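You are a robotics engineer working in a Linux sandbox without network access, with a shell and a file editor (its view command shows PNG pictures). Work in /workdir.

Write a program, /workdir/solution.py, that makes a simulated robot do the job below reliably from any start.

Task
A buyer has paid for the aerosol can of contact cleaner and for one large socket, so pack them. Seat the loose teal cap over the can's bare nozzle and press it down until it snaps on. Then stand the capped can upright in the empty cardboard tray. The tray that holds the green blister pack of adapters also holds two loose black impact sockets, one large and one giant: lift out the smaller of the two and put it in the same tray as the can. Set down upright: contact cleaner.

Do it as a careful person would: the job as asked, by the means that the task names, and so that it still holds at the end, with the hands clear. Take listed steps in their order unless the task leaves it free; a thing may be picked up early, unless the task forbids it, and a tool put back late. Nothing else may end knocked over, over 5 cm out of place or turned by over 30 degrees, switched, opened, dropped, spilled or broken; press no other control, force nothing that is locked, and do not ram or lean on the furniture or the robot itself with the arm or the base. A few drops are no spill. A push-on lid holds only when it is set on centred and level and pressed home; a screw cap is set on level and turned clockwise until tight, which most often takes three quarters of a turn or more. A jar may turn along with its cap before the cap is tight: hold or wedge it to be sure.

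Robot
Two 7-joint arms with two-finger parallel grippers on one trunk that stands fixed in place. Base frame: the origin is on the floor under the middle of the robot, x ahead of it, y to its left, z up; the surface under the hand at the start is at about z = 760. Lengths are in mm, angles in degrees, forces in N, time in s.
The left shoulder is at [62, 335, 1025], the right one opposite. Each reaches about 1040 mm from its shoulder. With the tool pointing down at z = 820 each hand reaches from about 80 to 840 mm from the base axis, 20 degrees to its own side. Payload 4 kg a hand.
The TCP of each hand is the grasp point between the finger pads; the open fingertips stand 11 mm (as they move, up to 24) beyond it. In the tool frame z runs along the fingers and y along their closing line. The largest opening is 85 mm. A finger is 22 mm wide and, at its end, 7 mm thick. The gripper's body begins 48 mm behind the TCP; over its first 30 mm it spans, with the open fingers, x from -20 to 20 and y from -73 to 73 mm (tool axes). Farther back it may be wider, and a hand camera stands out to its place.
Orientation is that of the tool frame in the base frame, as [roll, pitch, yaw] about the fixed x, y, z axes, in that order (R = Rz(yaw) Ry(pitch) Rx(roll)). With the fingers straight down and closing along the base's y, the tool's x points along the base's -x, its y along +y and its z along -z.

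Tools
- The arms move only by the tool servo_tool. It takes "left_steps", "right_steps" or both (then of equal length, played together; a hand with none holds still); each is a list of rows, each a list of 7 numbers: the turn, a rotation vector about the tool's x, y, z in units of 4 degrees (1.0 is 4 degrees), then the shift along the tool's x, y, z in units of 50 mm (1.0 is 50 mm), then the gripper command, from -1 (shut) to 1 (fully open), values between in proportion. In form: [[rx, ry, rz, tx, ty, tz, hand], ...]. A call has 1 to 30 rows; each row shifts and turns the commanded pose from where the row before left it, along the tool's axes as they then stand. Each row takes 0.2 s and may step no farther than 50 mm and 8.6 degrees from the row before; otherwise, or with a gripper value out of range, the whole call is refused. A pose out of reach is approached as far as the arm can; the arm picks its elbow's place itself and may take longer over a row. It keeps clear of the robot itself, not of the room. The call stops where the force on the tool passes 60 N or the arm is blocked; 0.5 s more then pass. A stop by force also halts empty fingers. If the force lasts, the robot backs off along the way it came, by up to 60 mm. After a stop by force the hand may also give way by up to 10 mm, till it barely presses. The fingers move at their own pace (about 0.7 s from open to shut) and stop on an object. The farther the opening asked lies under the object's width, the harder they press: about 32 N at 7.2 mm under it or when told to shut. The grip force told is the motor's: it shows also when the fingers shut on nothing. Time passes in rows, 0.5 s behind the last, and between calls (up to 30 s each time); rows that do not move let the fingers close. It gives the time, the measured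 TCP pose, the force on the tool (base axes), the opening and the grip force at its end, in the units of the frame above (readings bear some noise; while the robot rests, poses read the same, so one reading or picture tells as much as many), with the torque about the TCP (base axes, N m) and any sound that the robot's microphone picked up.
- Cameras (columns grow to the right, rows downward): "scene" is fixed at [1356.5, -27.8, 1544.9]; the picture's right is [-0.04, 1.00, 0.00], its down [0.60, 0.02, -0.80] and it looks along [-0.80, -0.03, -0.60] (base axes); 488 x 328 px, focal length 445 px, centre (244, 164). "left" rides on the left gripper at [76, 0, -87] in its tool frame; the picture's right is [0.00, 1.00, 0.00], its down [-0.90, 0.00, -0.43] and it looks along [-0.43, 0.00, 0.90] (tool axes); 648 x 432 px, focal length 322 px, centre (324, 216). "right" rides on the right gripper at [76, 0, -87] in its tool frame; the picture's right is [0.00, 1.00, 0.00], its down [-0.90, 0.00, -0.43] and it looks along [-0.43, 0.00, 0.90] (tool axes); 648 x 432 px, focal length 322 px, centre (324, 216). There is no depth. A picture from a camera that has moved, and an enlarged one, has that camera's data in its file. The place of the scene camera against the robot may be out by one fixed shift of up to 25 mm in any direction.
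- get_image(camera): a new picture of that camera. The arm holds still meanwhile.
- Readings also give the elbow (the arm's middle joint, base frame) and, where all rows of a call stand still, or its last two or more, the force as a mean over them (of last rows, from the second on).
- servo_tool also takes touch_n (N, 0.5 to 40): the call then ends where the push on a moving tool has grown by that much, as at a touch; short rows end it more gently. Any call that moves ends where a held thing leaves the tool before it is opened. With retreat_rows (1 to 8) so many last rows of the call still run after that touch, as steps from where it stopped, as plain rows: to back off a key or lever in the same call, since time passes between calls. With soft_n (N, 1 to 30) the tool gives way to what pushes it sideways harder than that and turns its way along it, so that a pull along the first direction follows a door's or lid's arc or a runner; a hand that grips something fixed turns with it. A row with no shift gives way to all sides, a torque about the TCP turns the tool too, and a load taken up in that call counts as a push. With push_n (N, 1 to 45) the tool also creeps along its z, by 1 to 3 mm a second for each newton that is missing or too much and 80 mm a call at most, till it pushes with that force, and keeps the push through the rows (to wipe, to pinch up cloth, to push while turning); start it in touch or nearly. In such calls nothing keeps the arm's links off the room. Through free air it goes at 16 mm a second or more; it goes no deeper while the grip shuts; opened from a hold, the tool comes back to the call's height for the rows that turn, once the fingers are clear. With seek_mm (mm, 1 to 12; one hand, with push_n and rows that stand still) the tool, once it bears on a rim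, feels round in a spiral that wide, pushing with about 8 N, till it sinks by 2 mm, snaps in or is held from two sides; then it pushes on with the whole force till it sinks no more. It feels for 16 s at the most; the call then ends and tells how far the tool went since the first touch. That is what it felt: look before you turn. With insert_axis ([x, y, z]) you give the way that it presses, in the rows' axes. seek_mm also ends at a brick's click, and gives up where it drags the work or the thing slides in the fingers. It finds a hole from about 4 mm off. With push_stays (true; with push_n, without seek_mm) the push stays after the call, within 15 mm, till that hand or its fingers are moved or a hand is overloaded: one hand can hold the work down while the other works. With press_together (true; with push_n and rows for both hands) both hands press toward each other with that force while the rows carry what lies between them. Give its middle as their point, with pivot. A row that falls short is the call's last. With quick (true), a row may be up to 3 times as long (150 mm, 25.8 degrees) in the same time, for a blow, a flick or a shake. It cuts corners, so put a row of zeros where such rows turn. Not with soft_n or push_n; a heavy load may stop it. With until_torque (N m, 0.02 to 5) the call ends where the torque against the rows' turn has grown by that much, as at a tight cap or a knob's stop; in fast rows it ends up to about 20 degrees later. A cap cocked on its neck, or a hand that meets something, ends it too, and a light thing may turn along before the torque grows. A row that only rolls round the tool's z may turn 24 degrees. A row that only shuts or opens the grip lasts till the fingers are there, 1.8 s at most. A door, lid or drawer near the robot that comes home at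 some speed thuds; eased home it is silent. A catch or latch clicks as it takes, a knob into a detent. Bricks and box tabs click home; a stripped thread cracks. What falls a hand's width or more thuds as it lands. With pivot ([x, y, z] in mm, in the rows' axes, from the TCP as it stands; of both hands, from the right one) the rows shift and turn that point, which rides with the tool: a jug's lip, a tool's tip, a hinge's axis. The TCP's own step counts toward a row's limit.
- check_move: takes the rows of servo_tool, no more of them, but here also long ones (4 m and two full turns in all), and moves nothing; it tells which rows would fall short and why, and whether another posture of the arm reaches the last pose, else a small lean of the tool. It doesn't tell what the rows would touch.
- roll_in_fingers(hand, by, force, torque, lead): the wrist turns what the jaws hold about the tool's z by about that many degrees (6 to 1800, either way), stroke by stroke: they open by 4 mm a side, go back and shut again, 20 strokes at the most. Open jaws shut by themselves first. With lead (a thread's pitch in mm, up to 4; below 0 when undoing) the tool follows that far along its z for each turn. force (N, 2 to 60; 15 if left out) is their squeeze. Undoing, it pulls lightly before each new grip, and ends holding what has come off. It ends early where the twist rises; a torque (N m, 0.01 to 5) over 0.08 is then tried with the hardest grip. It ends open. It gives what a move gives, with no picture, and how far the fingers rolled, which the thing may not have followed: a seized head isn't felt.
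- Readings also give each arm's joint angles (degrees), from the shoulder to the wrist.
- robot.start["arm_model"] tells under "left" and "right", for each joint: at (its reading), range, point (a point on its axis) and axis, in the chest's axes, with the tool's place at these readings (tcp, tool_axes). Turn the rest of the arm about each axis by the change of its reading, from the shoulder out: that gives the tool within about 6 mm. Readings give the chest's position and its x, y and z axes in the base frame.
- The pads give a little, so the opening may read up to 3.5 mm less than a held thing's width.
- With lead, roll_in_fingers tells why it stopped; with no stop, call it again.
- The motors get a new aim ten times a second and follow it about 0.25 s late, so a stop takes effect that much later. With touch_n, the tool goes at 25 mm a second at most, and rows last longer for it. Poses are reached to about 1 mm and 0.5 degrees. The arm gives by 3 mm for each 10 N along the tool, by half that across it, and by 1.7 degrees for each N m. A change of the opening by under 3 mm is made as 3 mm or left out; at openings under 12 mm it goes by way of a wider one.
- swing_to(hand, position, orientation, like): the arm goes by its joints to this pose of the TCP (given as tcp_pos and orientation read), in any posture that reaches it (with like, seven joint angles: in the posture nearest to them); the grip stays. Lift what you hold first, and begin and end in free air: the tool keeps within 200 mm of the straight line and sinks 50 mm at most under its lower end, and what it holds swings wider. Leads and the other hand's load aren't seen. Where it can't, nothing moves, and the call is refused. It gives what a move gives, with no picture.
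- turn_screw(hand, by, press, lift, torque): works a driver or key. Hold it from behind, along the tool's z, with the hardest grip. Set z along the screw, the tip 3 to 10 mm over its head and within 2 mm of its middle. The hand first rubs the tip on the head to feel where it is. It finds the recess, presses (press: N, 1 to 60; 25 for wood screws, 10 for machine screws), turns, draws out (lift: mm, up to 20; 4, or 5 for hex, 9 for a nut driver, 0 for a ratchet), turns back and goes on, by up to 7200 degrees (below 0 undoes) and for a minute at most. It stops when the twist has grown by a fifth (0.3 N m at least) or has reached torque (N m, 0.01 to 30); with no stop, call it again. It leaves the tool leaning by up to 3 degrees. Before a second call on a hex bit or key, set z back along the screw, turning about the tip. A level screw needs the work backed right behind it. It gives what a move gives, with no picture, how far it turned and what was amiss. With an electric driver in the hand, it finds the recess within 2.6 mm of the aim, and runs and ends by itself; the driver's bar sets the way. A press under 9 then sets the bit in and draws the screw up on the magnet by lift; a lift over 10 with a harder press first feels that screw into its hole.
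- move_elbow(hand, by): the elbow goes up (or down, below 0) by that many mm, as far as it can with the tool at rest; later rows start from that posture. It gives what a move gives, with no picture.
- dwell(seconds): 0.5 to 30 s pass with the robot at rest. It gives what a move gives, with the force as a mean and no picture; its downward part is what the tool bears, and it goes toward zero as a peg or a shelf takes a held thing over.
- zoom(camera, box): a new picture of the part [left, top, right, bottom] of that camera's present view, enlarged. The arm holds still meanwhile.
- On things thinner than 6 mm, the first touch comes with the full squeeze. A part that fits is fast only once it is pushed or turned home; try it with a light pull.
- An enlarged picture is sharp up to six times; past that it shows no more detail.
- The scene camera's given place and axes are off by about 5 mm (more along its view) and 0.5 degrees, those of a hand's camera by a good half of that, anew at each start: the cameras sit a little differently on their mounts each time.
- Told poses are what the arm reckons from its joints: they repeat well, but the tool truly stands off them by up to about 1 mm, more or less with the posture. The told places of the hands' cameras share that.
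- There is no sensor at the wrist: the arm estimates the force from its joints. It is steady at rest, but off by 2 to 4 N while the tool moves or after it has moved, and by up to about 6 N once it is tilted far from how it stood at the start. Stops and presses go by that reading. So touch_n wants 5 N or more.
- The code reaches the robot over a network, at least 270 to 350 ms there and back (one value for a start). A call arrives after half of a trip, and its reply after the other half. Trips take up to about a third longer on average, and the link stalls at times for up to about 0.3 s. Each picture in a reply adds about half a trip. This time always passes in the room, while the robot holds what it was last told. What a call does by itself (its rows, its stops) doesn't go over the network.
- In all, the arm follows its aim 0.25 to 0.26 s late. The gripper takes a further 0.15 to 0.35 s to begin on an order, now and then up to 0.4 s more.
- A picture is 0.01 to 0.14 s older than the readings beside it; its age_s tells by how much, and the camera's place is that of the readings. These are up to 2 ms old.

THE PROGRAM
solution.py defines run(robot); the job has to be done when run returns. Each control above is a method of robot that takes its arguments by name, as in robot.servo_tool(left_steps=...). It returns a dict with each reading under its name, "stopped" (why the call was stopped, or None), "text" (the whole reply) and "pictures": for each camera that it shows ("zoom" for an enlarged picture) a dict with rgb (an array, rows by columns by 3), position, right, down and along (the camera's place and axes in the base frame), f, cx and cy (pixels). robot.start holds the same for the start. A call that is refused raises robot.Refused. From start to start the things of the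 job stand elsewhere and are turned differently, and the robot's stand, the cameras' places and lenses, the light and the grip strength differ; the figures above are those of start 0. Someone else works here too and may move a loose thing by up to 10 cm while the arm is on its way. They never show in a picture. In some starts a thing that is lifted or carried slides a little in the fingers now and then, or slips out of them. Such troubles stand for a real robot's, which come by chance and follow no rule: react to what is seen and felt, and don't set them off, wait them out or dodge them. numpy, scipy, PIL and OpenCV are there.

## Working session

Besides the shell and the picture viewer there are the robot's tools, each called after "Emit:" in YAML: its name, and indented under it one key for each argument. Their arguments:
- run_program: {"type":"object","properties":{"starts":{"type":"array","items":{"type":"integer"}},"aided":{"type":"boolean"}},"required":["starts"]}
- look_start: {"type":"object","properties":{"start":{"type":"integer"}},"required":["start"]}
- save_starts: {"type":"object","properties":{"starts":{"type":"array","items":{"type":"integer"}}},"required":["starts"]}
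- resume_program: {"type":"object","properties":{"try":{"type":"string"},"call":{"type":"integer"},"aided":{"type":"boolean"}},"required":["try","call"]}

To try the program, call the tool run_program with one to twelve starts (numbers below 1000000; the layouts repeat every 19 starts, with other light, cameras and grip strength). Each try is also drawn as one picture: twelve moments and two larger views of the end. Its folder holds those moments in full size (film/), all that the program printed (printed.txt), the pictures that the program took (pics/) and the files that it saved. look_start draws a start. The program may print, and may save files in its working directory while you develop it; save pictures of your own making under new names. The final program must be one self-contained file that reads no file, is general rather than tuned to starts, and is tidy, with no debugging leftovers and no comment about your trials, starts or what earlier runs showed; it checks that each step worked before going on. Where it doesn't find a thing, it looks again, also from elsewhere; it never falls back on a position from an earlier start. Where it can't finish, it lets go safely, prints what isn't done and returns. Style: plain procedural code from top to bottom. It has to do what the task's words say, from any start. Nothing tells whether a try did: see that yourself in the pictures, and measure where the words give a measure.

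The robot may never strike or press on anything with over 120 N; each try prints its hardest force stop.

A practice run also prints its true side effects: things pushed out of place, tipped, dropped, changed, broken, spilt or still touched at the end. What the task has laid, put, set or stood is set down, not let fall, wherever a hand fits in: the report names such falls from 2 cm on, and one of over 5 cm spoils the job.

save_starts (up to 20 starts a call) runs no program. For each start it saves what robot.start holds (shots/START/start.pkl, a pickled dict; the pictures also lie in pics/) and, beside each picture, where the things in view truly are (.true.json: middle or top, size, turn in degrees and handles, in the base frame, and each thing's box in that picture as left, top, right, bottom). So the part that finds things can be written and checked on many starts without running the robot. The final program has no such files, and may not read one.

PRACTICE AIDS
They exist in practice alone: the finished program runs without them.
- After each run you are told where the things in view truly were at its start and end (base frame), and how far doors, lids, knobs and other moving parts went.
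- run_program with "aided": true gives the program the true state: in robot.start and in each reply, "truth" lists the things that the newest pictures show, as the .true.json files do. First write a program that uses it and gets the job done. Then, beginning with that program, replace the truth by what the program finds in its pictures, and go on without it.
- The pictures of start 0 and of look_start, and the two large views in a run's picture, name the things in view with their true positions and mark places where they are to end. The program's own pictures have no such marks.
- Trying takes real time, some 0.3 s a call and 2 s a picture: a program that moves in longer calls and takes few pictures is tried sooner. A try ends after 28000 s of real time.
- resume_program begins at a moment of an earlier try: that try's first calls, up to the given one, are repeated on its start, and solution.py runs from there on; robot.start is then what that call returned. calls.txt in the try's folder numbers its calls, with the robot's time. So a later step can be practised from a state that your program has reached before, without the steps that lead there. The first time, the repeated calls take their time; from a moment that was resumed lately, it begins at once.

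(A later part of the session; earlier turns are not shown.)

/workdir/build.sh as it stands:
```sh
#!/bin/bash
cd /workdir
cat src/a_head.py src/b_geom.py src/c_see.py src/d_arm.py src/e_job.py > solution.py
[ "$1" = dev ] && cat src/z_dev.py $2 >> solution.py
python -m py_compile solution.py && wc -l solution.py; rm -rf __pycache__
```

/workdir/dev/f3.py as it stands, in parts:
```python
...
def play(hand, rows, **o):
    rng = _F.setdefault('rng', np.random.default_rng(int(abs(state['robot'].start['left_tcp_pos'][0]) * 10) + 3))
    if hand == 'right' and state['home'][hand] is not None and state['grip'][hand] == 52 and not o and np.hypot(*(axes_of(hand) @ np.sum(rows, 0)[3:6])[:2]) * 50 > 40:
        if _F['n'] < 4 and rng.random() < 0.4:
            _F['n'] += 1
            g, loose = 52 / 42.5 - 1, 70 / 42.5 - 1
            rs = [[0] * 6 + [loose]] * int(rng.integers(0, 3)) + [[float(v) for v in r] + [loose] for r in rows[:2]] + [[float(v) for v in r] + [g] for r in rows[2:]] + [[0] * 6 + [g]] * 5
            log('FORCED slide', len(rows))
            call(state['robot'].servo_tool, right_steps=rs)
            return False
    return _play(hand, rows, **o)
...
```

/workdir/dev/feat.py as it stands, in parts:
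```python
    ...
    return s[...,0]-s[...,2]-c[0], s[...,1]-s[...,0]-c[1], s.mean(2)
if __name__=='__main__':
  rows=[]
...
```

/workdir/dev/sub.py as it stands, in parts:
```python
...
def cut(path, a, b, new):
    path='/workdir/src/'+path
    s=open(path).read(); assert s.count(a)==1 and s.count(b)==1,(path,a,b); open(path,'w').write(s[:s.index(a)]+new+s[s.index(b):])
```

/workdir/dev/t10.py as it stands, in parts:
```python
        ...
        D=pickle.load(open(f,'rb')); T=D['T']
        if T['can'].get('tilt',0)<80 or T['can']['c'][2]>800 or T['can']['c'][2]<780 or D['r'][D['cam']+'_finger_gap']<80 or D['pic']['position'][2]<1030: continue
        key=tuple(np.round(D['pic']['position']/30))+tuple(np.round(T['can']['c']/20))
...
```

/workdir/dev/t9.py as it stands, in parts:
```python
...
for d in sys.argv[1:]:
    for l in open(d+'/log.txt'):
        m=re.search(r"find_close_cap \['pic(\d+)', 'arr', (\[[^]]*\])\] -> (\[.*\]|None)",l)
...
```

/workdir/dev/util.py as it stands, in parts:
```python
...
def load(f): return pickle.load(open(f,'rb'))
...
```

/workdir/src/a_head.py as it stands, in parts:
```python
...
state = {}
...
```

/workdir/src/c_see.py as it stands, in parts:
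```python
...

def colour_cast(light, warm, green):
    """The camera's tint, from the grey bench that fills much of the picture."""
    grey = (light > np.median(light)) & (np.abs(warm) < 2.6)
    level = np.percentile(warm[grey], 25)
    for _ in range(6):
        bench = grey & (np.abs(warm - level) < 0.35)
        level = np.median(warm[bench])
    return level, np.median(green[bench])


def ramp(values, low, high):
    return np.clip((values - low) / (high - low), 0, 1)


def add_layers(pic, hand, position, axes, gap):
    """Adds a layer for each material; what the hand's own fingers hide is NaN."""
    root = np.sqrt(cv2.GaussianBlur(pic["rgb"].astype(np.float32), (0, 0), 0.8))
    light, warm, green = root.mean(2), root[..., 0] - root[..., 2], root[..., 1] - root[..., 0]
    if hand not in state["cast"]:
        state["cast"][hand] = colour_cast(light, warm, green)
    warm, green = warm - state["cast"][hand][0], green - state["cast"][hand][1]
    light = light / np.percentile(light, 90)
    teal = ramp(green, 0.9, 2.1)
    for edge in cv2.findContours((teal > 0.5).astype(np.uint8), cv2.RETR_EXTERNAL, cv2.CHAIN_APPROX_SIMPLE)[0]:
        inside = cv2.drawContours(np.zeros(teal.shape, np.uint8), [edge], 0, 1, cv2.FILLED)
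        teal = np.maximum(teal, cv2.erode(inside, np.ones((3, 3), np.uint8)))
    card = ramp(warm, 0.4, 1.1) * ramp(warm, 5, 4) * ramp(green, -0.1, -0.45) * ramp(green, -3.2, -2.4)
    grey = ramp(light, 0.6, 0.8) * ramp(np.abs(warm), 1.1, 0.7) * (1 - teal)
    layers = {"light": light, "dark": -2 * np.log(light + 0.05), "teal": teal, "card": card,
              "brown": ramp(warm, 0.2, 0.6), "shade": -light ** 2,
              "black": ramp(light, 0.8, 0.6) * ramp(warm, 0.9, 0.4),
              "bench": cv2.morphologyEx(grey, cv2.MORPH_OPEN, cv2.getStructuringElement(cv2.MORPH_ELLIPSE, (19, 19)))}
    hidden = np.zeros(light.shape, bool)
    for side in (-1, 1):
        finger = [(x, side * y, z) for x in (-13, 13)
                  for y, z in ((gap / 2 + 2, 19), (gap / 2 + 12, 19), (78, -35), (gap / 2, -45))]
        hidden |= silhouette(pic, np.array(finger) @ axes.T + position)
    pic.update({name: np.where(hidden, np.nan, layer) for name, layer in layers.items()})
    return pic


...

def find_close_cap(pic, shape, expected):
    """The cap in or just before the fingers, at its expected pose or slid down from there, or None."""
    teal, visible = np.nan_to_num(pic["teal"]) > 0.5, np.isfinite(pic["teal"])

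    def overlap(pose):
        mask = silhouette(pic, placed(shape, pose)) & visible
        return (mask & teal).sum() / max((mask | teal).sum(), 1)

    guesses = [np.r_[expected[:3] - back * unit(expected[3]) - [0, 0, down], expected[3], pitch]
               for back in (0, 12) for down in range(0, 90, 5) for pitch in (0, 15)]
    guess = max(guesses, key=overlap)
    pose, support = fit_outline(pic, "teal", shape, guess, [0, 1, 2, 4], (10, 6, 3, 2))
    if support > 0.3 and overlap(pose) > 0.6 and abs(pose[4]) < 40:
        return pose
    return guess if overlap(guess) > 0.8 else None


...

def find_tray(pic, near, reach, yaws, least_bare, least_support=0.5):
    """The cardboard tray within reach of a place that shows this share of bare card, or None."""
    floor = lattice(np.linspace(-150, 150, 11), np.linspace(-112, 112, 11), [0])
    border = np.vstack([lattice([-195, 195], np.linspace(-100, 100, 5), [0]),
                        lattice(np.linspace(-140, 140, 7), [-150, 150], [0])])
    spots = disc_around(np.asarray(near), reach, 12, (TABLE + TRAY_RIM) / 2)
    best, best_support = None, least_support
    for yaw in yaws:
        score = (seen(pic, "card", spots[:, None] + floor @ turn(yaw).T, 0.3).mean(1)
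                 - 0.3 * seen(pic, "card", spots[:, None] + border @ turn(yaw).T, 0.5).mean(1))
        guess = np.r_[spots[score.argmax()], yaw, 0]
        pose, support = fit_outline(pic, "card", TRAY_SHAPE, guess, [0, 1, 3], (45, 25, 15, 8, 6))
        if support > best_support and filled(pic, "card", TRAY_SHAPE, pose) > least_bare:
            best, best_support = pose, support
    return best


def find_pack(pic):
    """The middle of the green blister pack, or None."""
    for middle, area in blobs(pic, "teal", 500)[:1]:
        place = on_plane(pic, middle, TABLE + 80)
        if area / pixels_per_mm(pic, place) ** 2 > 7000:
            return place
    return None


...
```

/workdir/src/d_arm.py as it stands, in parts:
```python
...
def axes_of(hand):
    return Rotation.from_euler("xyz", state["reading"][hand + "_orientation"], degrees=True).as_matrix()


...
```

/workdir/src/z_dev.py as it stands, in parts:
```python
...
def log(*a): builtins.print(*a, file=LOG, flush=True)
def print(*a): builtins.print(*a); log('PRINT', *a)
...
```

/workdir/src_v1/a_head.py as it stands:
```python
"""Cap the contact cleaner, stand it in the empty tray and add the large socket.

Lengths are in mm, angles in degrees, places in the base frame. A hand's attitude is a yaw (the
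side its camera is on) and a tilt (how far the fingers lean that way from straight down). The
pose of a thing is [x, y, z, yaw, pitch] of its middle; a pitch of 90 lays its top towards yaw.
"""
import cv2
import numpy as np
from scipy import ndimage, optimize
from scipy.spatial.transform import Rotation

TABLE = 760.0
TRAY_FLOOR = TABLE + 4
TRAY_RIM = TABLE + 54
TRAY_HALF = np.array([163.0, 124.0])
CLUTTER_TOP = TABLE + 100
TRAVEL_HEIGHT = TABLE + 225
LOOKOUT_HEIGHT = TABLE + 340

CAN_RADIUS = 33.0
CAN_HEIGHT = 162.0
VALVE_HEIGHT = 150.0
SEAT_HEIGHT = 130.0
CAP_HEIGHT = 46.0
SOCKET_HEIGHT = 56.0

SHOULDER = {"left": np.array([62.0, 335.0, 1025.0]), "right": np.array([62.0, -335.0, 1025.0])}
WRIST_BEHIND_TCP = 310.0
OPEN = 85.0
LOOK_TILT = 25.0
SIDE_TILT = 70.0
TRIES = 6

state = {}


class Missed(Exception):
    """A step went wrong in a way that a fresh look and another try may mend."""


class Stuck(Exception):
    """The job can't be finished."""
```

View /tmp/a.png

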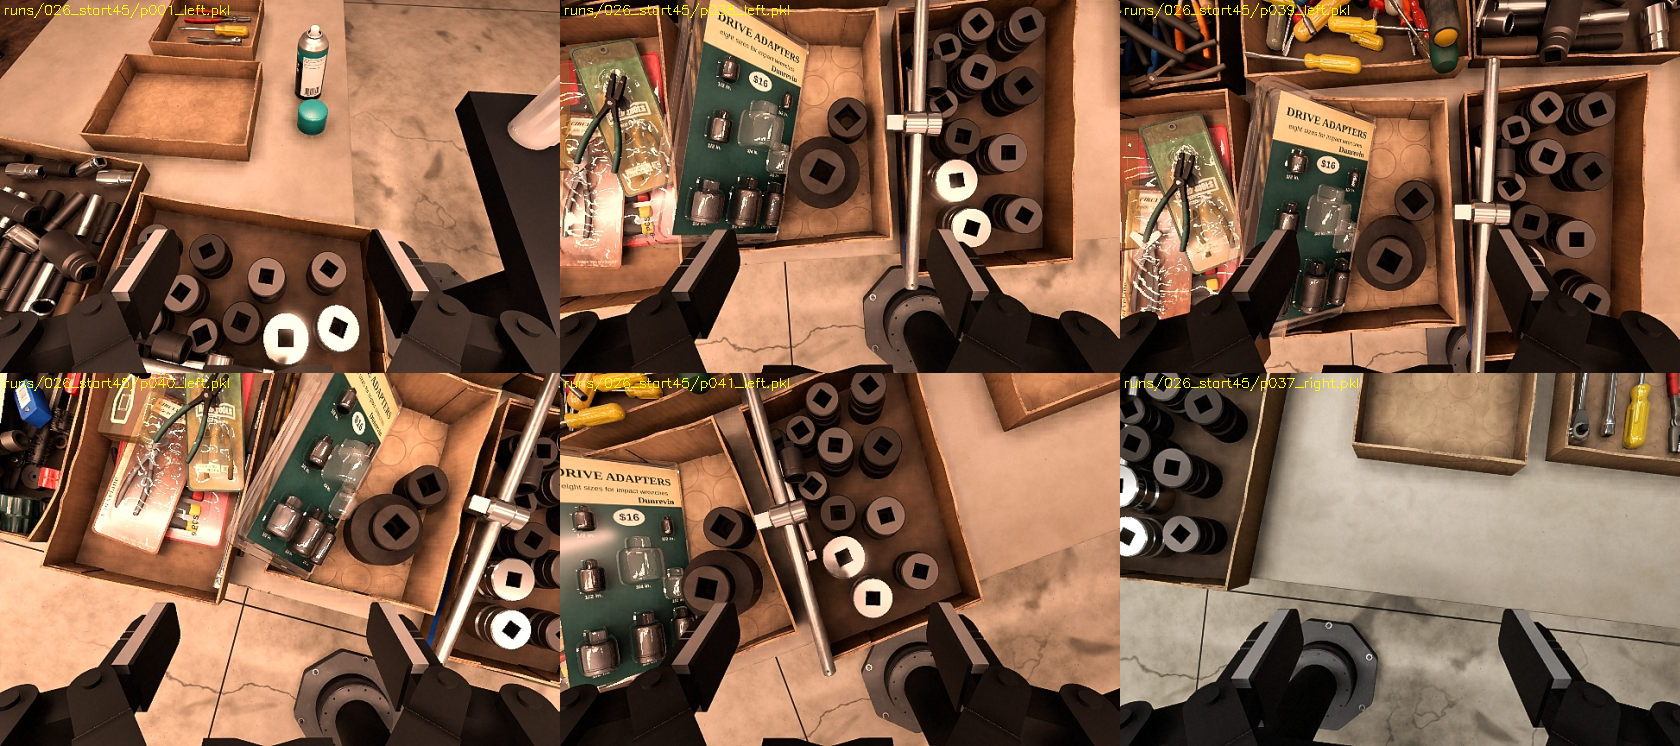

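```bash
cd /workdir && cat > dev/t11.py <<'E'
import sys,glob,pickle,re,numpy as np,cv2
seen=set()
for d in sorted(glob.glob('runs/*_start*')):
    s=int(d.split('start')[1])
    if s in seen: continue
    fs=sorted(glob.glob(d+'/p00[12]_*.pkl'))
    if len(fs)<2 or 'left' not in fs[0]: continue
    seen.add(s); out=[]
    for f in fs:
        p=pickle.load(open(f,'rb')); out.append('%s %5.2f %5.2f'%(p['cam'][0],*p['cast']))
    print(s,*out,sep='  ')
p=pickle.load(open('runs/026_start45/p001_left.pkl','rb')); im=p['pic']['rgb']
print(im[200:220,330:360].mean((0,1)), im[110:140,170:230].mean((0,1)))
E
python dev/t11.py; ls shots | wc -l; ls shots | head -100 | tr '\n' ' '
```

```text
1  l  0.35 -0.15  r  0.44 -0.17
4  l  1.87 -0.74  r  0.95 -0.17
10  l  1.23 -0.46  r  0.79 -0.18
13  l  1.08 -0.45  r  0.83 -0.38
18  l  0.53 -0.21  r  0.49 -0.18
6  l  0.37 -0.11  r  0.04  0.09
12  l  0.67 -0.25  r  0.59 -0.07
14  l  1.00 -0.27  r  0.88 -0.21
15  l  0.91 -0.32  r  0.83 -0.31
16  l  0.01  0.05  r  0.29 -0.16
17  l  0.76 -0.25  r  0.88 -0.47
20  l  0.94 -0.29  r  0.98 -0.32
22  l  0.51 -0.22  r  0.20 -0.12
24  l  0.72 -0.19  r  0.55 -0.12
26  l  0.71 -0.23  r  0.39 -0.14
27  l  0.91 -0.25  r  0.87 -0.21
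28  l -0.20  0.41  r  0.76 -0.16
30  l  0.16  0.22  r  0.66 -0.17
33  l  0.29  0.06  r  0.55 -0.11
19  l  0.74 -0.13  r  1.45 -0.62
21  l  0.71 -0.13  r  0.30  0.10
23  l  1.04 -0.41  r  0.78 -0.28
25  l  0.55 -0.10  r -0.33  0.31
29  l  0.57 -0.26  r  0.77 -0.37
31  l  1.16 -0.34  r  0.81 -0.24
32  l  1.16 -0.36  r  0.37  0.09
34  l  0.59 -0.08  r  0.45 -0.03
35  l  1.24 -0.32  r  1.26 -0.45
36  l  0.55 -0.19  r  0.09  0.05
37  l  0.64 -0.35  r  0.53 -0.30
38  l  0.40 -0.05  r  0.41 -0.10
39  l  0.56 -0.24  r  0.09  0.05
40  l  0.99 -0.39  r  0.88 -0.40
41  l  0.65 -0.12  r  0.79 -0.22
42  l  0.63 -0.30  r  0.09 -0.03
43  l  0.44 -0.02  r  0.93 -0.38
44  l  1.74 -0.80  r  1.46 -0.67
45  l  0.45 -0.01  r  1.32 -0.54
46  l  0.02  0.02  r  0.34 -0.25
47  l  0.73 -0.23  r  0.58 -0.14
48  l  0.68 -0.12  r  1.10 -0.38
49  l  1.06 -0.33  r  0.83 -0.29
50  l  1.25 -0.38  r  0.79 -0.15
51  l  0.64 -0.22  r  0.89 -0.32
52  l  1.42 -0.53  r  1.32 -0.46
[244.20833333 180.955      141.55333333] [242.48333333 157.73388889 104.69666667]
19
0 1 10 11 12 13 14 15 16 17 18 2 3 4 5 6 7 8 9 
```

Emit:
save_starts:
  starts: [500,501,502,503,504,505,506,507,508,509,510,511,512,513,514,515,516,517,518,519]

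```text
shots/500: start.pkl, pics/000_scene.true.json, pics/000_right.true.json, pics/000_left.true.json
shots/501: start.pkl, pics/000_scene.true.json, pics/000_right.true.json, pics/000_left.true.json
shots/502: start.pkl, pics/000_scene.true.json, pics/000_right.true.json, pics/000_left.true.json
shots/503: start.pkl, pics/000_scene.true.json, pics/000_right.true.json, pics/000_left.true.json
shots/504: start.pkl, pics/000_scene.true.json, pics/000_right.true.json, pics/000_left.true.json
shots/505: start.pkl, pics/000_scene.true.json, pics/000_right.true.json, pics/000_left.true.json
shots/506: start.pkl, pics/000_scene.true.json, pics/000_right.true.json, pics/000_left.true.json
shots/507: start.pkl, pics/000_scene.true.json, pics/000_right.true.json, pics/000_left.true.json
shots/508: start.pkl, pics/000_scene.true.json, pics/000_right.true.json, pics/000_left.true.json
shots/509: start.pkl, pics/000_scene.true.json, pics/000_right.true.json, pics/000_left.true.json
shots/510: start.pkl, pics/000_scene.true.json, pics/000_right.true.json, pics/000_left.true.json
shots/511: start.pkl, pics/000_scene.true.json, pics/000_right.true.json, pics/000_left.true.json
shots/512: start.pkl, pics/000_scene.true.json, pics/000_right.true.json, pics/000_left.true.json
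shots/513: start.pkl, pics/000_scene.true.json, pics/000_right.true.json, pics/000_left.true.json
shots/514: start.pkl, pics/000_scene.true.json, pics/000_right.true.json, pics/000_left.true.json
shots/515: start.pkl, pics/000_scene.true.json, pics/000_right.true.json, pics/000_left.true.json
shots/516: start.pkl, pics/000_scene.true.json, pics/000_right.true.json, pics/000_left.true.json
shots/517: start.pkl, pics/000_scene.true.json, pics/000_right.true.json, pics/000_left.true.json
shots/518: start.pkl, pics/000_scene.true.json, pics/000_right.true.json, pics/000_left.true.json
shots/519: start.pkl, pics/000_scene.true.json, pics/000_right.true.json, pics/000_left.true.json
```

Emit:
save_starts:
  starts: [520,521,522,523,524,525,526,527,528,529,530,531,532,533,534,535,536,537,538,539]

```text
shots/520: start.pkl, pics/000_scene.true.json, pics/000_right.true.json, pics/000_left.true.json
shots/521: start.pkl, pics/000_scene.true.json, pics/000_right.true.json, pics/000_left.true.json
shots/522: start.pkl, pics/000_scene.true.json, pics/000_right.true.json, pics/000_left.true.json
shots/523: start.pkl, pics/000_scene.true.json, pics/000_right.true.json, pics/000_left.true.json
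shots/524: start.pkl, pics/000_scene.true.json, pics/000_right.true.json, pics/000_left.true.json
shots/525: start.pkl, pics/000_scene.true.json, pics/000_right.true.json, pics/000_left.true.json
shots/526: start.pkl, pics/000_scene.true.json, pics/000_right.true.json, pics/000_left.true.json
shots/527: start.pkl, pics/000_scene.true.json, pics/000_right.true.json, pics/000_left.true.json
shots/528: start.pkl, pics/000_scene.true.json, pics/000_right.true.json, pics/000_left.true.json
shots/529: start.pkl, pics/000_scene.true.json, pics/000_right.true.json, pics/000_left.true.json
shots/530: start.pkl, pics/000_scene.true.json, pics/000_right.true.json, pics/000_left.true.json
shots/531: start.pkl, pics/000_scene.true.json, pics/000_right.true.json, pics/000_left.true.json
shots/532: start.pkl, pics/000_scene.true.json, pics/000_right.true.json, pics/000_left.true.json
shots/533: start.pkl, pics/000_scene.true.json, pics/000_right.true.json, pics/000_left.true.json
shots/534: start.pkl, pics/000_scene.true.json, pics/000_right.true.json, pics/000_left.true.json
shots/535: start.pkl, pics/000_scene.true.json, pics/000_right.true.json, pics/000_left.true.json
shots/536: start.pkl, pics/000_scene.true.json, pics/000_right.true.json, pics/000_left.true.json
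shots/537: start.pkl, pics/000_scene.true.json, pics/000_right.true.json, pics/000_left.true.json
shots/538: start.pkl, pics/000_scene.true.json, pics/000_right.true.json, pics/000_left.true.json
shots/539: start.pkl, pics/000_scene.true.json, pics/000_right.true.json, pics/000_left.true.json
```

```bash
cd /workdir && python - <<'E'
import cv2,numpy as np
ims=[]
for s in range(500,540):
    for c in ('left','right'):
        im=cv2.resize(cv2.imread(f'shots/{s}/pics/000_{c}.png'),(180,120),interpolation=cv2.INTER_AREA); cv2.putText(im,f'{s}{c[0]}',(2,12),0,0.4,(0,255,255),1); ims.append(im)
cv2.imwrite('/tmp/a.png',np.vstack([np.hstack(ims[i:i+10]) for i in range(0,80,10)]))
E
```

```text
(no output)
```

View /tmp/a.png

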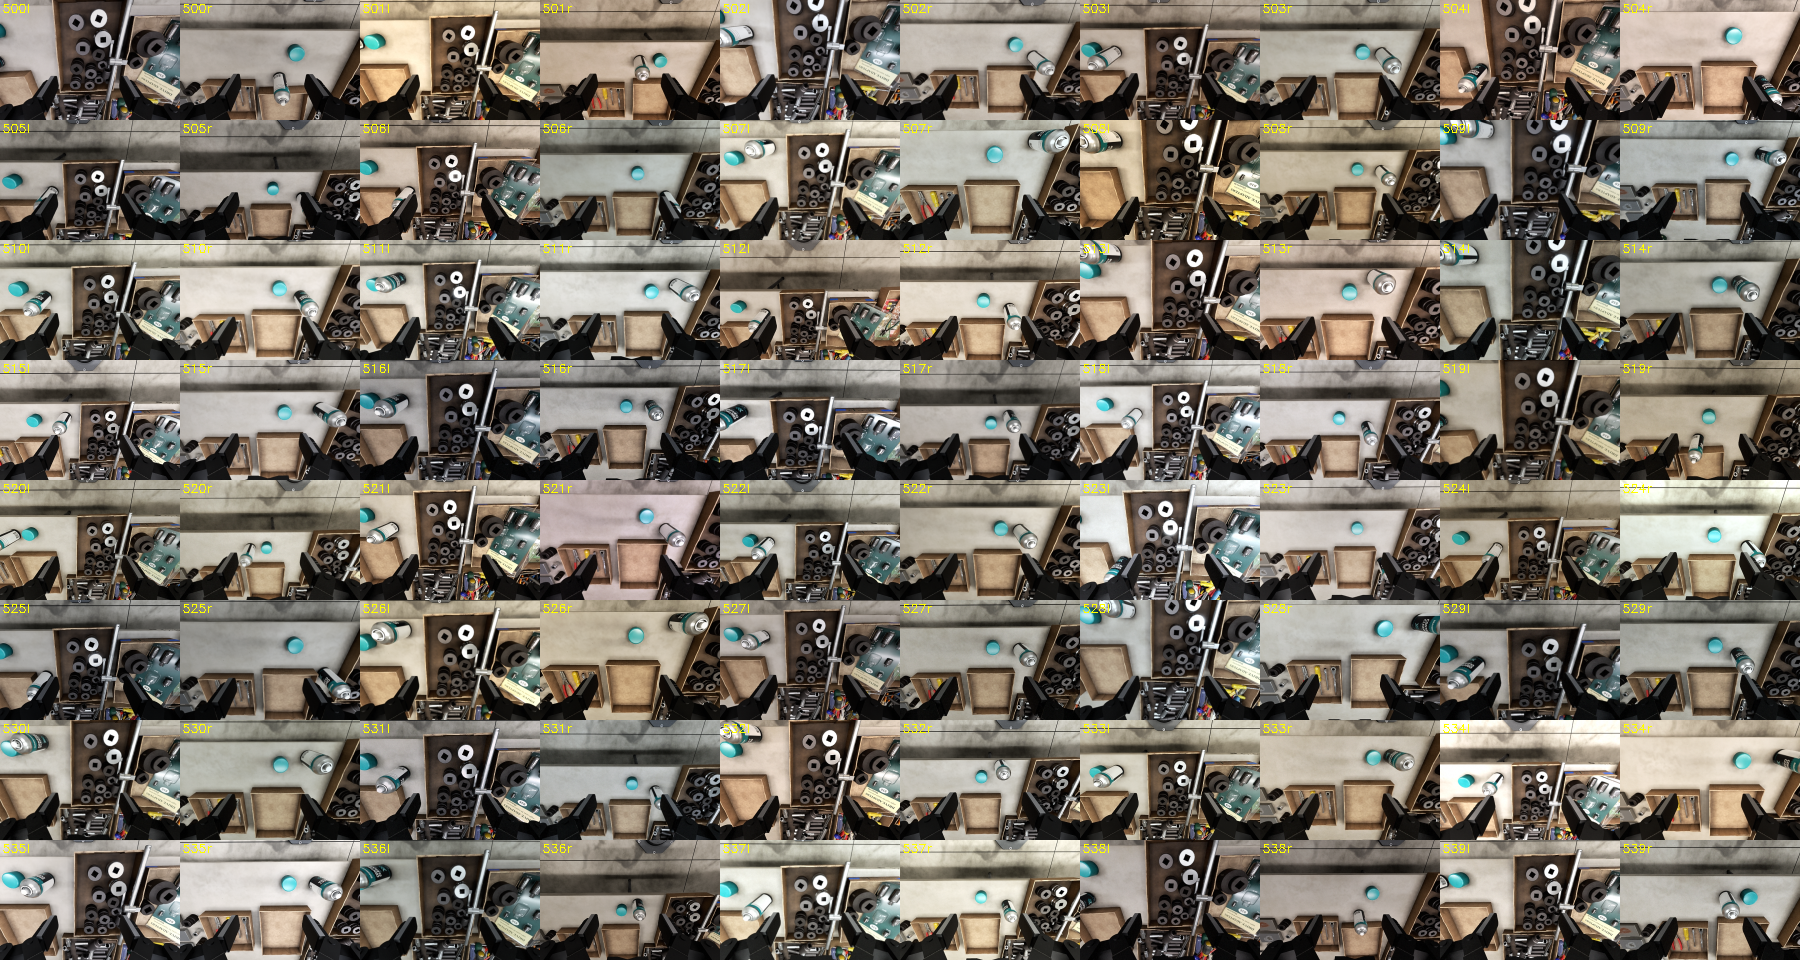

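```bash
cd /workdir && cat > dev/reg.py <<'E'
"""replays the finder calls of logged runs on the saved pictures, optionally with a synthetic camera change"""
import sys,glob,pickle,re,ast,collections,types,os,numpy as np,cv2
from multiprocessing import Pool
SRC=os.environ.get('SRC','src')
S=types.ModuleType('S'); exec(''.join(open(SRC+'/'+f).read() for f in ['a_head.py','b_geom.py','c_see.py']),S.__dict__)
FX={'none':(1,1,1,0,0),'warm':(1.25,1,0.85,0,0),'cold':(0.78,1,1.25,0,0),'mag':(1.12,0.95,1.15,0,0),'green':(0.9,1.08,0.9,0,0),
    'bright':(1.35,1.35,1.35,0,0),'dark':(.6,.6,.6,0,0),'blur':(1,1,1,1.1,0),'grain':(1,1,1,0,7)}
def fx(rgb,name,rng):
    r,g,b,bl,n=FX[name]
    if name=='none': return rgb
    im=rgb.astype(np.float32)*np.float32([r,g,b])
    if bl: im=cv2.GaussianBlur(im,(0,0),bl)
    if n: im=im+rng.normal(0,n,im.shape)
    return im.clip(0,255).round().astype(np.uint8)
def pics(d,name):
    S.state['cast']={}; rng=np.random.default_rng(0); out={}
    for f in sorted(glob.glob(d+'/p[0-9]*.pkl'))[:int(os.environ.get('MAXP',60))]:
        p=pickle.load(open(f,'rb')); h=p['cam']; r=p['r']
        ax=S.Rotation.from_euler('xyz',r[h+'_orientation'],degrees=True).as_matrix()
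        pic=S.add_layers(dict(p['pic'],rgb=fx(p['pic']['rgb'],name,rng)),h,np.array(r[h+'_tcp_pos']),ax,r[h+'_finger_gap'])
        pic['ax']=ax; pic['T']=p['T']
        out['pic%d'%int(os.path.basename(f)[1:4])]=pic
    return out
def one(job):
    d,name=job; P=pics(d,name); res=[]
    for line in open(d+'/log.txt'):
        m=re.match(r'\s+(find_\w+) (\[.*\]) -> (.*) [\d.]+s$',line)
        if not m: continue
        fn=m[1]
        try: a=eval(m[2].replace("'arr'","None")); old=eval(m[3])
        except Exception: continue
        if a[0] not in P or not hasattr(S,fn): continue
        pic=P[a[0]]; args=[np.array(x,float) if isinstance(x,list) else x for x in a[1:]]
        if fn=='find_close_cap': args[0]=S.SQUEEZED_CAP_SHAPE if pic['ax'][2,2]<-0.85 else S.CAP_AND_BAND_SHAPE
        try: new=getattr(S,fn)(pic,*args)
        except Exception as e: res.append((fn,'err',0,d,a[0],repr(e))); continue
        k='both' if old is not None and new is not None else 'lost' if old is not None else 'gain' if new is not None else 'none'
        res.append((fn,k,float(np.linalg.norm(np.array(old[:3])-new[:3])) if k=='both' else 0,d,a[0],None if new is None else np.round(new,1).tolist()))
    return res
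if __name__=='__main__':
    names=sys.argv[1].split(','); dirs=sys.argv[2:]
    for name in names:
        with Pool(2) as p: res=sum(p.map(one,[(d,name) for d in dirs]),[])
        print('==',name)
        for fn in sorted({r[0] for r in res}):
            rs=[r for r in res if r[0]==fn]; c=collections.Counter(r[1] for r in rs); dev=[r[2] for r in rs if r[1]=='both'] or [0]
            print('  %-19s'%fn,' '.join('%s %d'%kv for kv in sorted(c.items())),' dev med %.1f p95 %.1f max %.1f'%(np.median(dev),np.percentile(dev,95),max(dev)),
                  ' '.join(r[3].split('start')[1]+':'+r[4][3:] for r in rs if r[1] in('lost','err') or r[2]>(25 if fn in('find_pack','find_tray') else 8))[:110])
E
cp -r src src_v2
python - <<'E'
import sys; sys.path.insert(0,'dev'); from sub import *
cut('c_see.py','def colour_cast(','def ramp(','''def colour_cast(root):
    """The camera's gain for each colour, from the grey bench and floor that fill much of the picture."""
    light = root.mean(2)
    tints = (root / np.maximum(light, 1)[..., None])[light > np.median(light)]
    warm = tints[:, 0] - tints[:, 2]
    level = np.percentile(warm, 25)
    for _ in range(6):
        bench = np.abs(warm - level) < 0.026
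        level = np.median(warm[bench])
    return np.median(tints[bench], axis=0)


''')
cut('c_see.py','    light, warm, green = root.mean(2)','    light = light / np.percentile','''    if hand not in state["cast"]:
        state["cast"][hand] = colour_cast(root)
    root = root / state["cast"][hand]
    light, warm, green = root.mean(2), root[..., 0] - root[..., 2], root[..., 1] - root[..., 0]
''')
E
cat dev/sub.py; sed -n 30,60p src/c_see.py; time python dev/reg.py none runs/026_* runs/021_*
```

```text
def sub(path, old, new):
    path='/workdir/src/'+path
    s=open(path).read(); assert s.count(old)==1,(path,old,s.count(old)); open(path,'w').write(s.replace(old,new))
def cut(path, a, b, new):
    path='/workdir/src/'+path
    s=open(path).read(); assert s.count(a)==1 and s.count(b)==1,(path,a,b); open(path,'w').write(s[:s.index(a)]+new+s[s.index(b):])
    mask = np.zeros(pic["rgb"].shape[:2], np.uint8)
    hull = cv2.convexHull(np.clip(project(pic, points), -5000, 5000).round().astype(np.int32))
    return cv2.fillConvexPoly(mask, hull, 1) > 0


def colour_cast(root):
    """The camera's gain for each colour, from the grey bench and floor that fill much of the picture."""
    light = root.mean(2)
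    tints = (root / np.maximum(light, 1)[..., None])[light > np.median(light)]
    warm = tints[:, 0] - tints[:, 2]
    level = np.percentile(warm, 25)
    for _ in range(6):
        bench = np.abs(warm - level) < 0.026
        level = np.median(warm[bench])
    return np.median(tints[bench], axis=0)


def ramp(values, low, high):
    return np.clip((values - low) / (high - low), 0, 1)


def add_layers(pic, hand, position, axes, gap):
    """Adds a layer for each material; what the hand's own fingers hide is NaN."""
    root = np.sqrt(cv2.GaussianBlur(pic["rgb"].astype(np.float32), (0, 0), 0.8))
    if hand not in state["cast"]:
        state["cast"][hand] = colour_cast(root)
    root = root / state["cast"][hand]
    light, warm, green = root.mean(2), root[..., 0] - root[..., 2], root[..., 1] - root[..., 0]
    light = light / np.percentile(light, 90)
    teal = ramp(green, 0.9, 2.1)
    for edge in cv2.findContours((teal > 0.5).astype(np.uint8), cv2.RETR_EXTERNAL, cv2.CHAIN_APPROX_SIMPLE)[0]:
== none
  find_bare_can       both 21 lost 1 none 11  dev med 0.2 p95 3.9 max 9.5 45:6 19:9
  find_cap            both 177 none 71  dev med 0.0 p95 0.3 max 1.4 
  find_close_cap      both 150  dev med 0.1 p95 0.5 max 1.3 
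  find_fallen_can     none 5  dev med 0.0 p95 0.0 max 0.0 
  find_fallen_cap     both 2  dev med 0.2 p95 0.3 max 0.3 
  find_fallen_socket  both 8 lost 1 none 16  dev med 0.1 p95 0.3 max 0.4 51:57
  find_pack           both 19 gain 11 none 1  dev med 2.2 p95 7.6 max 8.5 
  find_socket         both 148 none 25  dev med 0.0 p95 0.1 max 0.2 
  find_tray           both 16 gain 11 none 23  dev med 0.8 p95 1.4 max 1.7 
  find_valve          both 16  dev med 0.1 p95 0.3 max 0.3 
real	0m50.724s
user	1m28.817s
sys	0m5.177s
```

```bash
cd /workdir && time MAXP=45 python dev/reg.py warm,cold,mag,green,bright,dark,blur,grain runs/026_start4[6-9] runs/026_start5[0-2] runs/021_start{19,21,25}
```

```text
== warm
  find_bare_can       both 12 lost 2 none 7  dev med 1.3 p95 3.1 max 4.1 52:6 19:9
  find_cap            both 104 lost 1 none 44  dev med 0.1 p95 0.4 max 2.0 50:5
  find_close_cap      both 93  dev med 0.1 p95 0.8 max 3.9 
  find_fallen_can     none 2  dev med 0.0 p95 0.0 max 0.0 
  find_fallen_cap     both 2  dev med 0.3 p95 0.5 max 0.5 
  find_fallen_socket  both 2 none 7  dev med 0.1 p95 0.1 max 0.2 
  find_pack           both 14  dev med 3.3 p95 33.3 max 33.5 51:31 51:36 51:39 51:42
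  find_socket         both 92 lost 3 none 9  dev med 0.0 p95 0.1 max 0.2 50:35 50:36 50:38
  find_tray           both 8 lost 2 none 13  dev med 0.8 p95 2.2 max 2.6 50:10 21:11
  find_valve          both 10  dev med 0.3 p95 0.4 max 0.4 
== cold
  find_bare_can       both 13 lost 1 none 7  dev med 0.2 p95 3.3 max 4.1 19:9
  find_cap            both 105 none 44  dev med 0.0 p95 0.3 max 1.5 
  find_close_cap      both 93  dev med 0.1 p95 0.5 max 1.5 
  find_fallen_can     none 2  dev med 0.0 p95 0.0 max 0.0 
  find_fallen_cap     both 2  dev med 0.2 p95 0.2 max 0.3 
  find_fallen_socket  both 2 none 7  dev med 0.1 p95 0.1 max 0.1 
  find_pack           both 14  dev med 1.4 p95 3.5 max 3.7 
  find_socket         both 95 none 9  dev med 0.0 p95 0.1 max 0.2 
  find_tray           both 10 gain 1 none 12  dev med 0.6 p95 1.2 max 1.3 
  find_valve          both 10  dev med 0.3 p95 0.4 max 0.4 
== mag
  find_bare_can       both 14 none 7  dev med 0.1 p95 1.2 max 2.1 
  find_cap            both 105 none 44  dev med 0.1 p95 0.3 max 1.0 
  find_close_cap      both 93  dev med 0.1 p95 0.4 max 2.3 
  find_fallen_can     none 2  dev med 0.0 p95 0.0 max 0.0 
  find_fallen_cap     both 2  dev med 0.1 p95 0.2 max 0.2 
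  find_fallen_socket  both 2 none 7  dev med 0.1 p95 0.1 max 0.1 
  find_pack           both 14  dev med 0.3 p95 3.7 max 5.2 
  find_socket         both 95 none 9  dev med 0.0 p95 0.1 max 0.2 
  find_tray           both 8 lost 2 none 13  dev med 0.9 p95 1.3 max 1.4 50:10 21:11
  find_valve          both 10  dev med 0.3 p95 0.4 max 0.4 
== green
  find_bare_can       both 13 lost 1 none 7  dev med 0.2 p95 3.4 max 4.1 19:9
  find_cap            both 104 lost 1 none 44  dev med 0.0 p95 0.3 max 1.4 19:12
  find_close_cap      both 93  dev med 0.1 p95 0.6 max 1.7 
  find_fallen_can     none 2  dev med 0.0 p95 0.0 max 0.0 
  find_fallen_cap     both 2  dev med 0.3 p95 0.5 max 0.5 
  find_fallen_socket  both 2 none 7  dev med 0.1 p95 0.1 max 0.1 
  find_pack           both 14  dev med 1.9 p95 3.5 max 3.7 
  find_socket         both 95 none 9  dev med 0.0 p95 0.1 max 0.2 
  find_tray           both 10 gain 1 none 12  dev med 0.7 p95 1.2 max 1.3 
  find_valve          both 10  dev med 0.1 p95 0.3 max 0.3 
== bright
  find_bare_can       both 14 none 7  dev med 0.3 p95 1.5 max 3.0 
  find_cap            both 103 lost 2 none 44  dev med 0.1 p95 0.3 max 0.7 50:5 19:12
  find_close_cap      both 93  dev med 0.2 p95 0.7 max 5.8 
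  find_fallen_can     none 2  dev med 0.0 p95 0.0 max 0.0 
  find_fallen_cap     both 2  dev med 0.3 p95 0.3 max 0.3 
  find_fallen_socket  both 1 lost 1 none 7  dev med 0.0 p95 0.0 max 0.0 21:43
  find_pack           both 14  dev med 1.2 p95 4.2 max 5.3 
  find_socket         both 93 lost 2 none 9  dev med 0.0 p95 0.1 max 96.1 52:42 52:43 19:40 19:41
  find_tray           both 7 lost 3 none 13  dev med 1.3 p95 2.5 max 2.9 50:10 52:14 21:11
  find_valve          both 9 lost 1  dev med 0.3 p95 0.5 max 0.6 50:8
== dark
  find_bare_can       both 13 lost 1 none 7  dev med 0.9 p95 2.3 max 2.4 19:9
  find_cap            both 104 lost 1 none 44  dev med 0.1 p95 1.2 max 1.8 19:12
  find_close_cap      both 92 lost 1  dev med 0.4 p95 1.7 max 3.6 52:20
  find_fallen_can     none 2  dev med 0.0 p95 0.0 max 0.0 
  find_fallen_cap     both 1 lost 1  dev med 0.9 p95 0.9 max 0.9 52:9
  find_fallen_socket  both 2 none 7  dev med 0.0 p95 0.0 max 0.0 
  find_pack           both 13 lost 1  dev med 5.4 p95 9.5 max 11.4 49:33
  find_socket         both 95 none 9  dev med 0.0 p95 0.1 max 0.2 
  find_tray           both 10 none 13  dev med 0.4 p95 1.1 max 1.1 
  find_valve          both 10  dev med 0.1 p95 0.3 max 0.3 
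== blur
  find_bare_can       both 12 lost 2 none 7  dev med 0.5 p95 2.9 max 3.1 48:9 19:9
  find_cap            both 105 none 44  dev med 0.1 p95 0.4 max 0.8 
  find_close_cap      both 93  dev med 0.1 p95 0.7 max 1.6 
  find_fallen_can     none 2  dev med 0.0 p95 0.0 max 0.0 
  find_fallen_cap     both 2  dev med 0.4 p95 0.7 max 0.7 
  find_fallen_socket  both 2 none 7  dev med 0.2 p95 0.2 max 0.2 
  find_pack           both 14  dev med 3.8 p95 8.1 max 9.9 
  find_socket         both 95 none 9  dev med 0.1 p95 0.3 max 0.5 
  find_tray           both 10 none 13  dev med 0.8 p95 1.0 max 1.0 
  find_valve          both 10  dev med 0.1 p95 0.5 max 0.6 
== grain
  find_bare_can       both 14 none 7  dev med 0.4 p95 3.1 max 4.2 
  find_cap            both 105 none 44  dev med 0.1 p95 0.3 max 1.0 
  find_close_cap      both 93  dev med 0.1 p95 0.8 max 6.4 
  find_fallen_can     none 2  dev med 0.0 p95 0.0 max 0.0 
  find_fallen_cap     both 2  dev med 0.3 p95 0.5 max 0.5 
  find_fallen_socket  both 1 lost 1 none 7  dev med 0.1 p95 0.1 max 0.1 51:45
  find_pack           both 14  dev med 2.6 p95 8.5 max 9.6 
  find_socket         both 95 gain 1 none 8  dev med 0.1 p95 0.2 max 0.3 
  find_tray           both 10 gain 1 none 12  dev med 0.6 p95 1.1 max 1.1 
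  find_valve          both 10  dev med 0.2 p95 0.5 max 0.5 
real	4m31.575s
user	7m12.161s
sys	0m22.666s
```

```bash
cd /workdir && ./build.sh dev && cat > dev/t12.py <<'E'
import sys; sys.path.insert(0,'dev')
from reg import *
ims=[]
for d,name,n in [('runs/026_start52','bright',42),('runs/021_start19','bright',40),('runs/026_start50','warm',35),('runs/026_start50','bright',10)]:
    pic=pics(d,name)['pic%d'%n]
    row=[pic['rgb'][...,::-1]]+[cv2.cvtColor((np.nan_to_num(pic[l],nan=.5)*255).clip(0,255).astype(np.uint8),cv2.COLOR_GRAY2BGR) for l in ('card','bench')]
    ims.append(np.hstack(row))
    print([l for l in open(d+'/log.txt') if "'pic%d'"%n in l], S.state['cast'])
cv2.imwrite('/tmp/a.png',cv2.resize(np.vstack(ims),None,fx=.7,fy=.7,interpolation=cv2.INTER_AREA))
E
MAXP=45 python dev/t12.py
```

```text
1286 solution.py
["   find_socket ['pic42', [588.1, 226.3, 792.0, 39.3, 0.0], 110, 'card'] -> [585.4, 225.0, 792.0, 38.5, 0.0] 0.2s\n"] {'left': array([1.0022498, 1.0011384, 0.9959824], dtype=float32), 'right': array([1.0191971, 1.0161803, 0.9647675], dtype=float32)}
["   find_socket ['pic40', [604.6, -125.0, 760.0], 420, 'bench'] -> [602.6, -126.2, 788.0, 55.2, 0.0] 0.6s\n"] {'left': array([1.0246887 , 1.0128044 , 0.96245563], dtype=float32), 'right': array([1.0164393, 1.0150456, 0.9688779], dtype=float32)}
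["   find_socket ['pic35', [560, -330], 420, 'bench'] -> [606.1, -128.6, 788.0, 56.5, 0.0] 0.8s\n"] {'left': array([1.1485345 , 0.99634635, 0.8550134 ], dtype=float32), 'right': array([1.0450084 , 1.0345252 , 0.91962516], dtype=float32)}
["   find_tray ['pic10', [750, -300], 300, range(-90, 90, 15), 0.9] -> [798.3, -311.1, 787.0, -0.2, 0.0] 0.6s\n"] {'left': array([1.0435145, 1.0136476, 0.943297 ], dtype=float32), 'right': array([1., 1., 1.], dtype=float32)}
```

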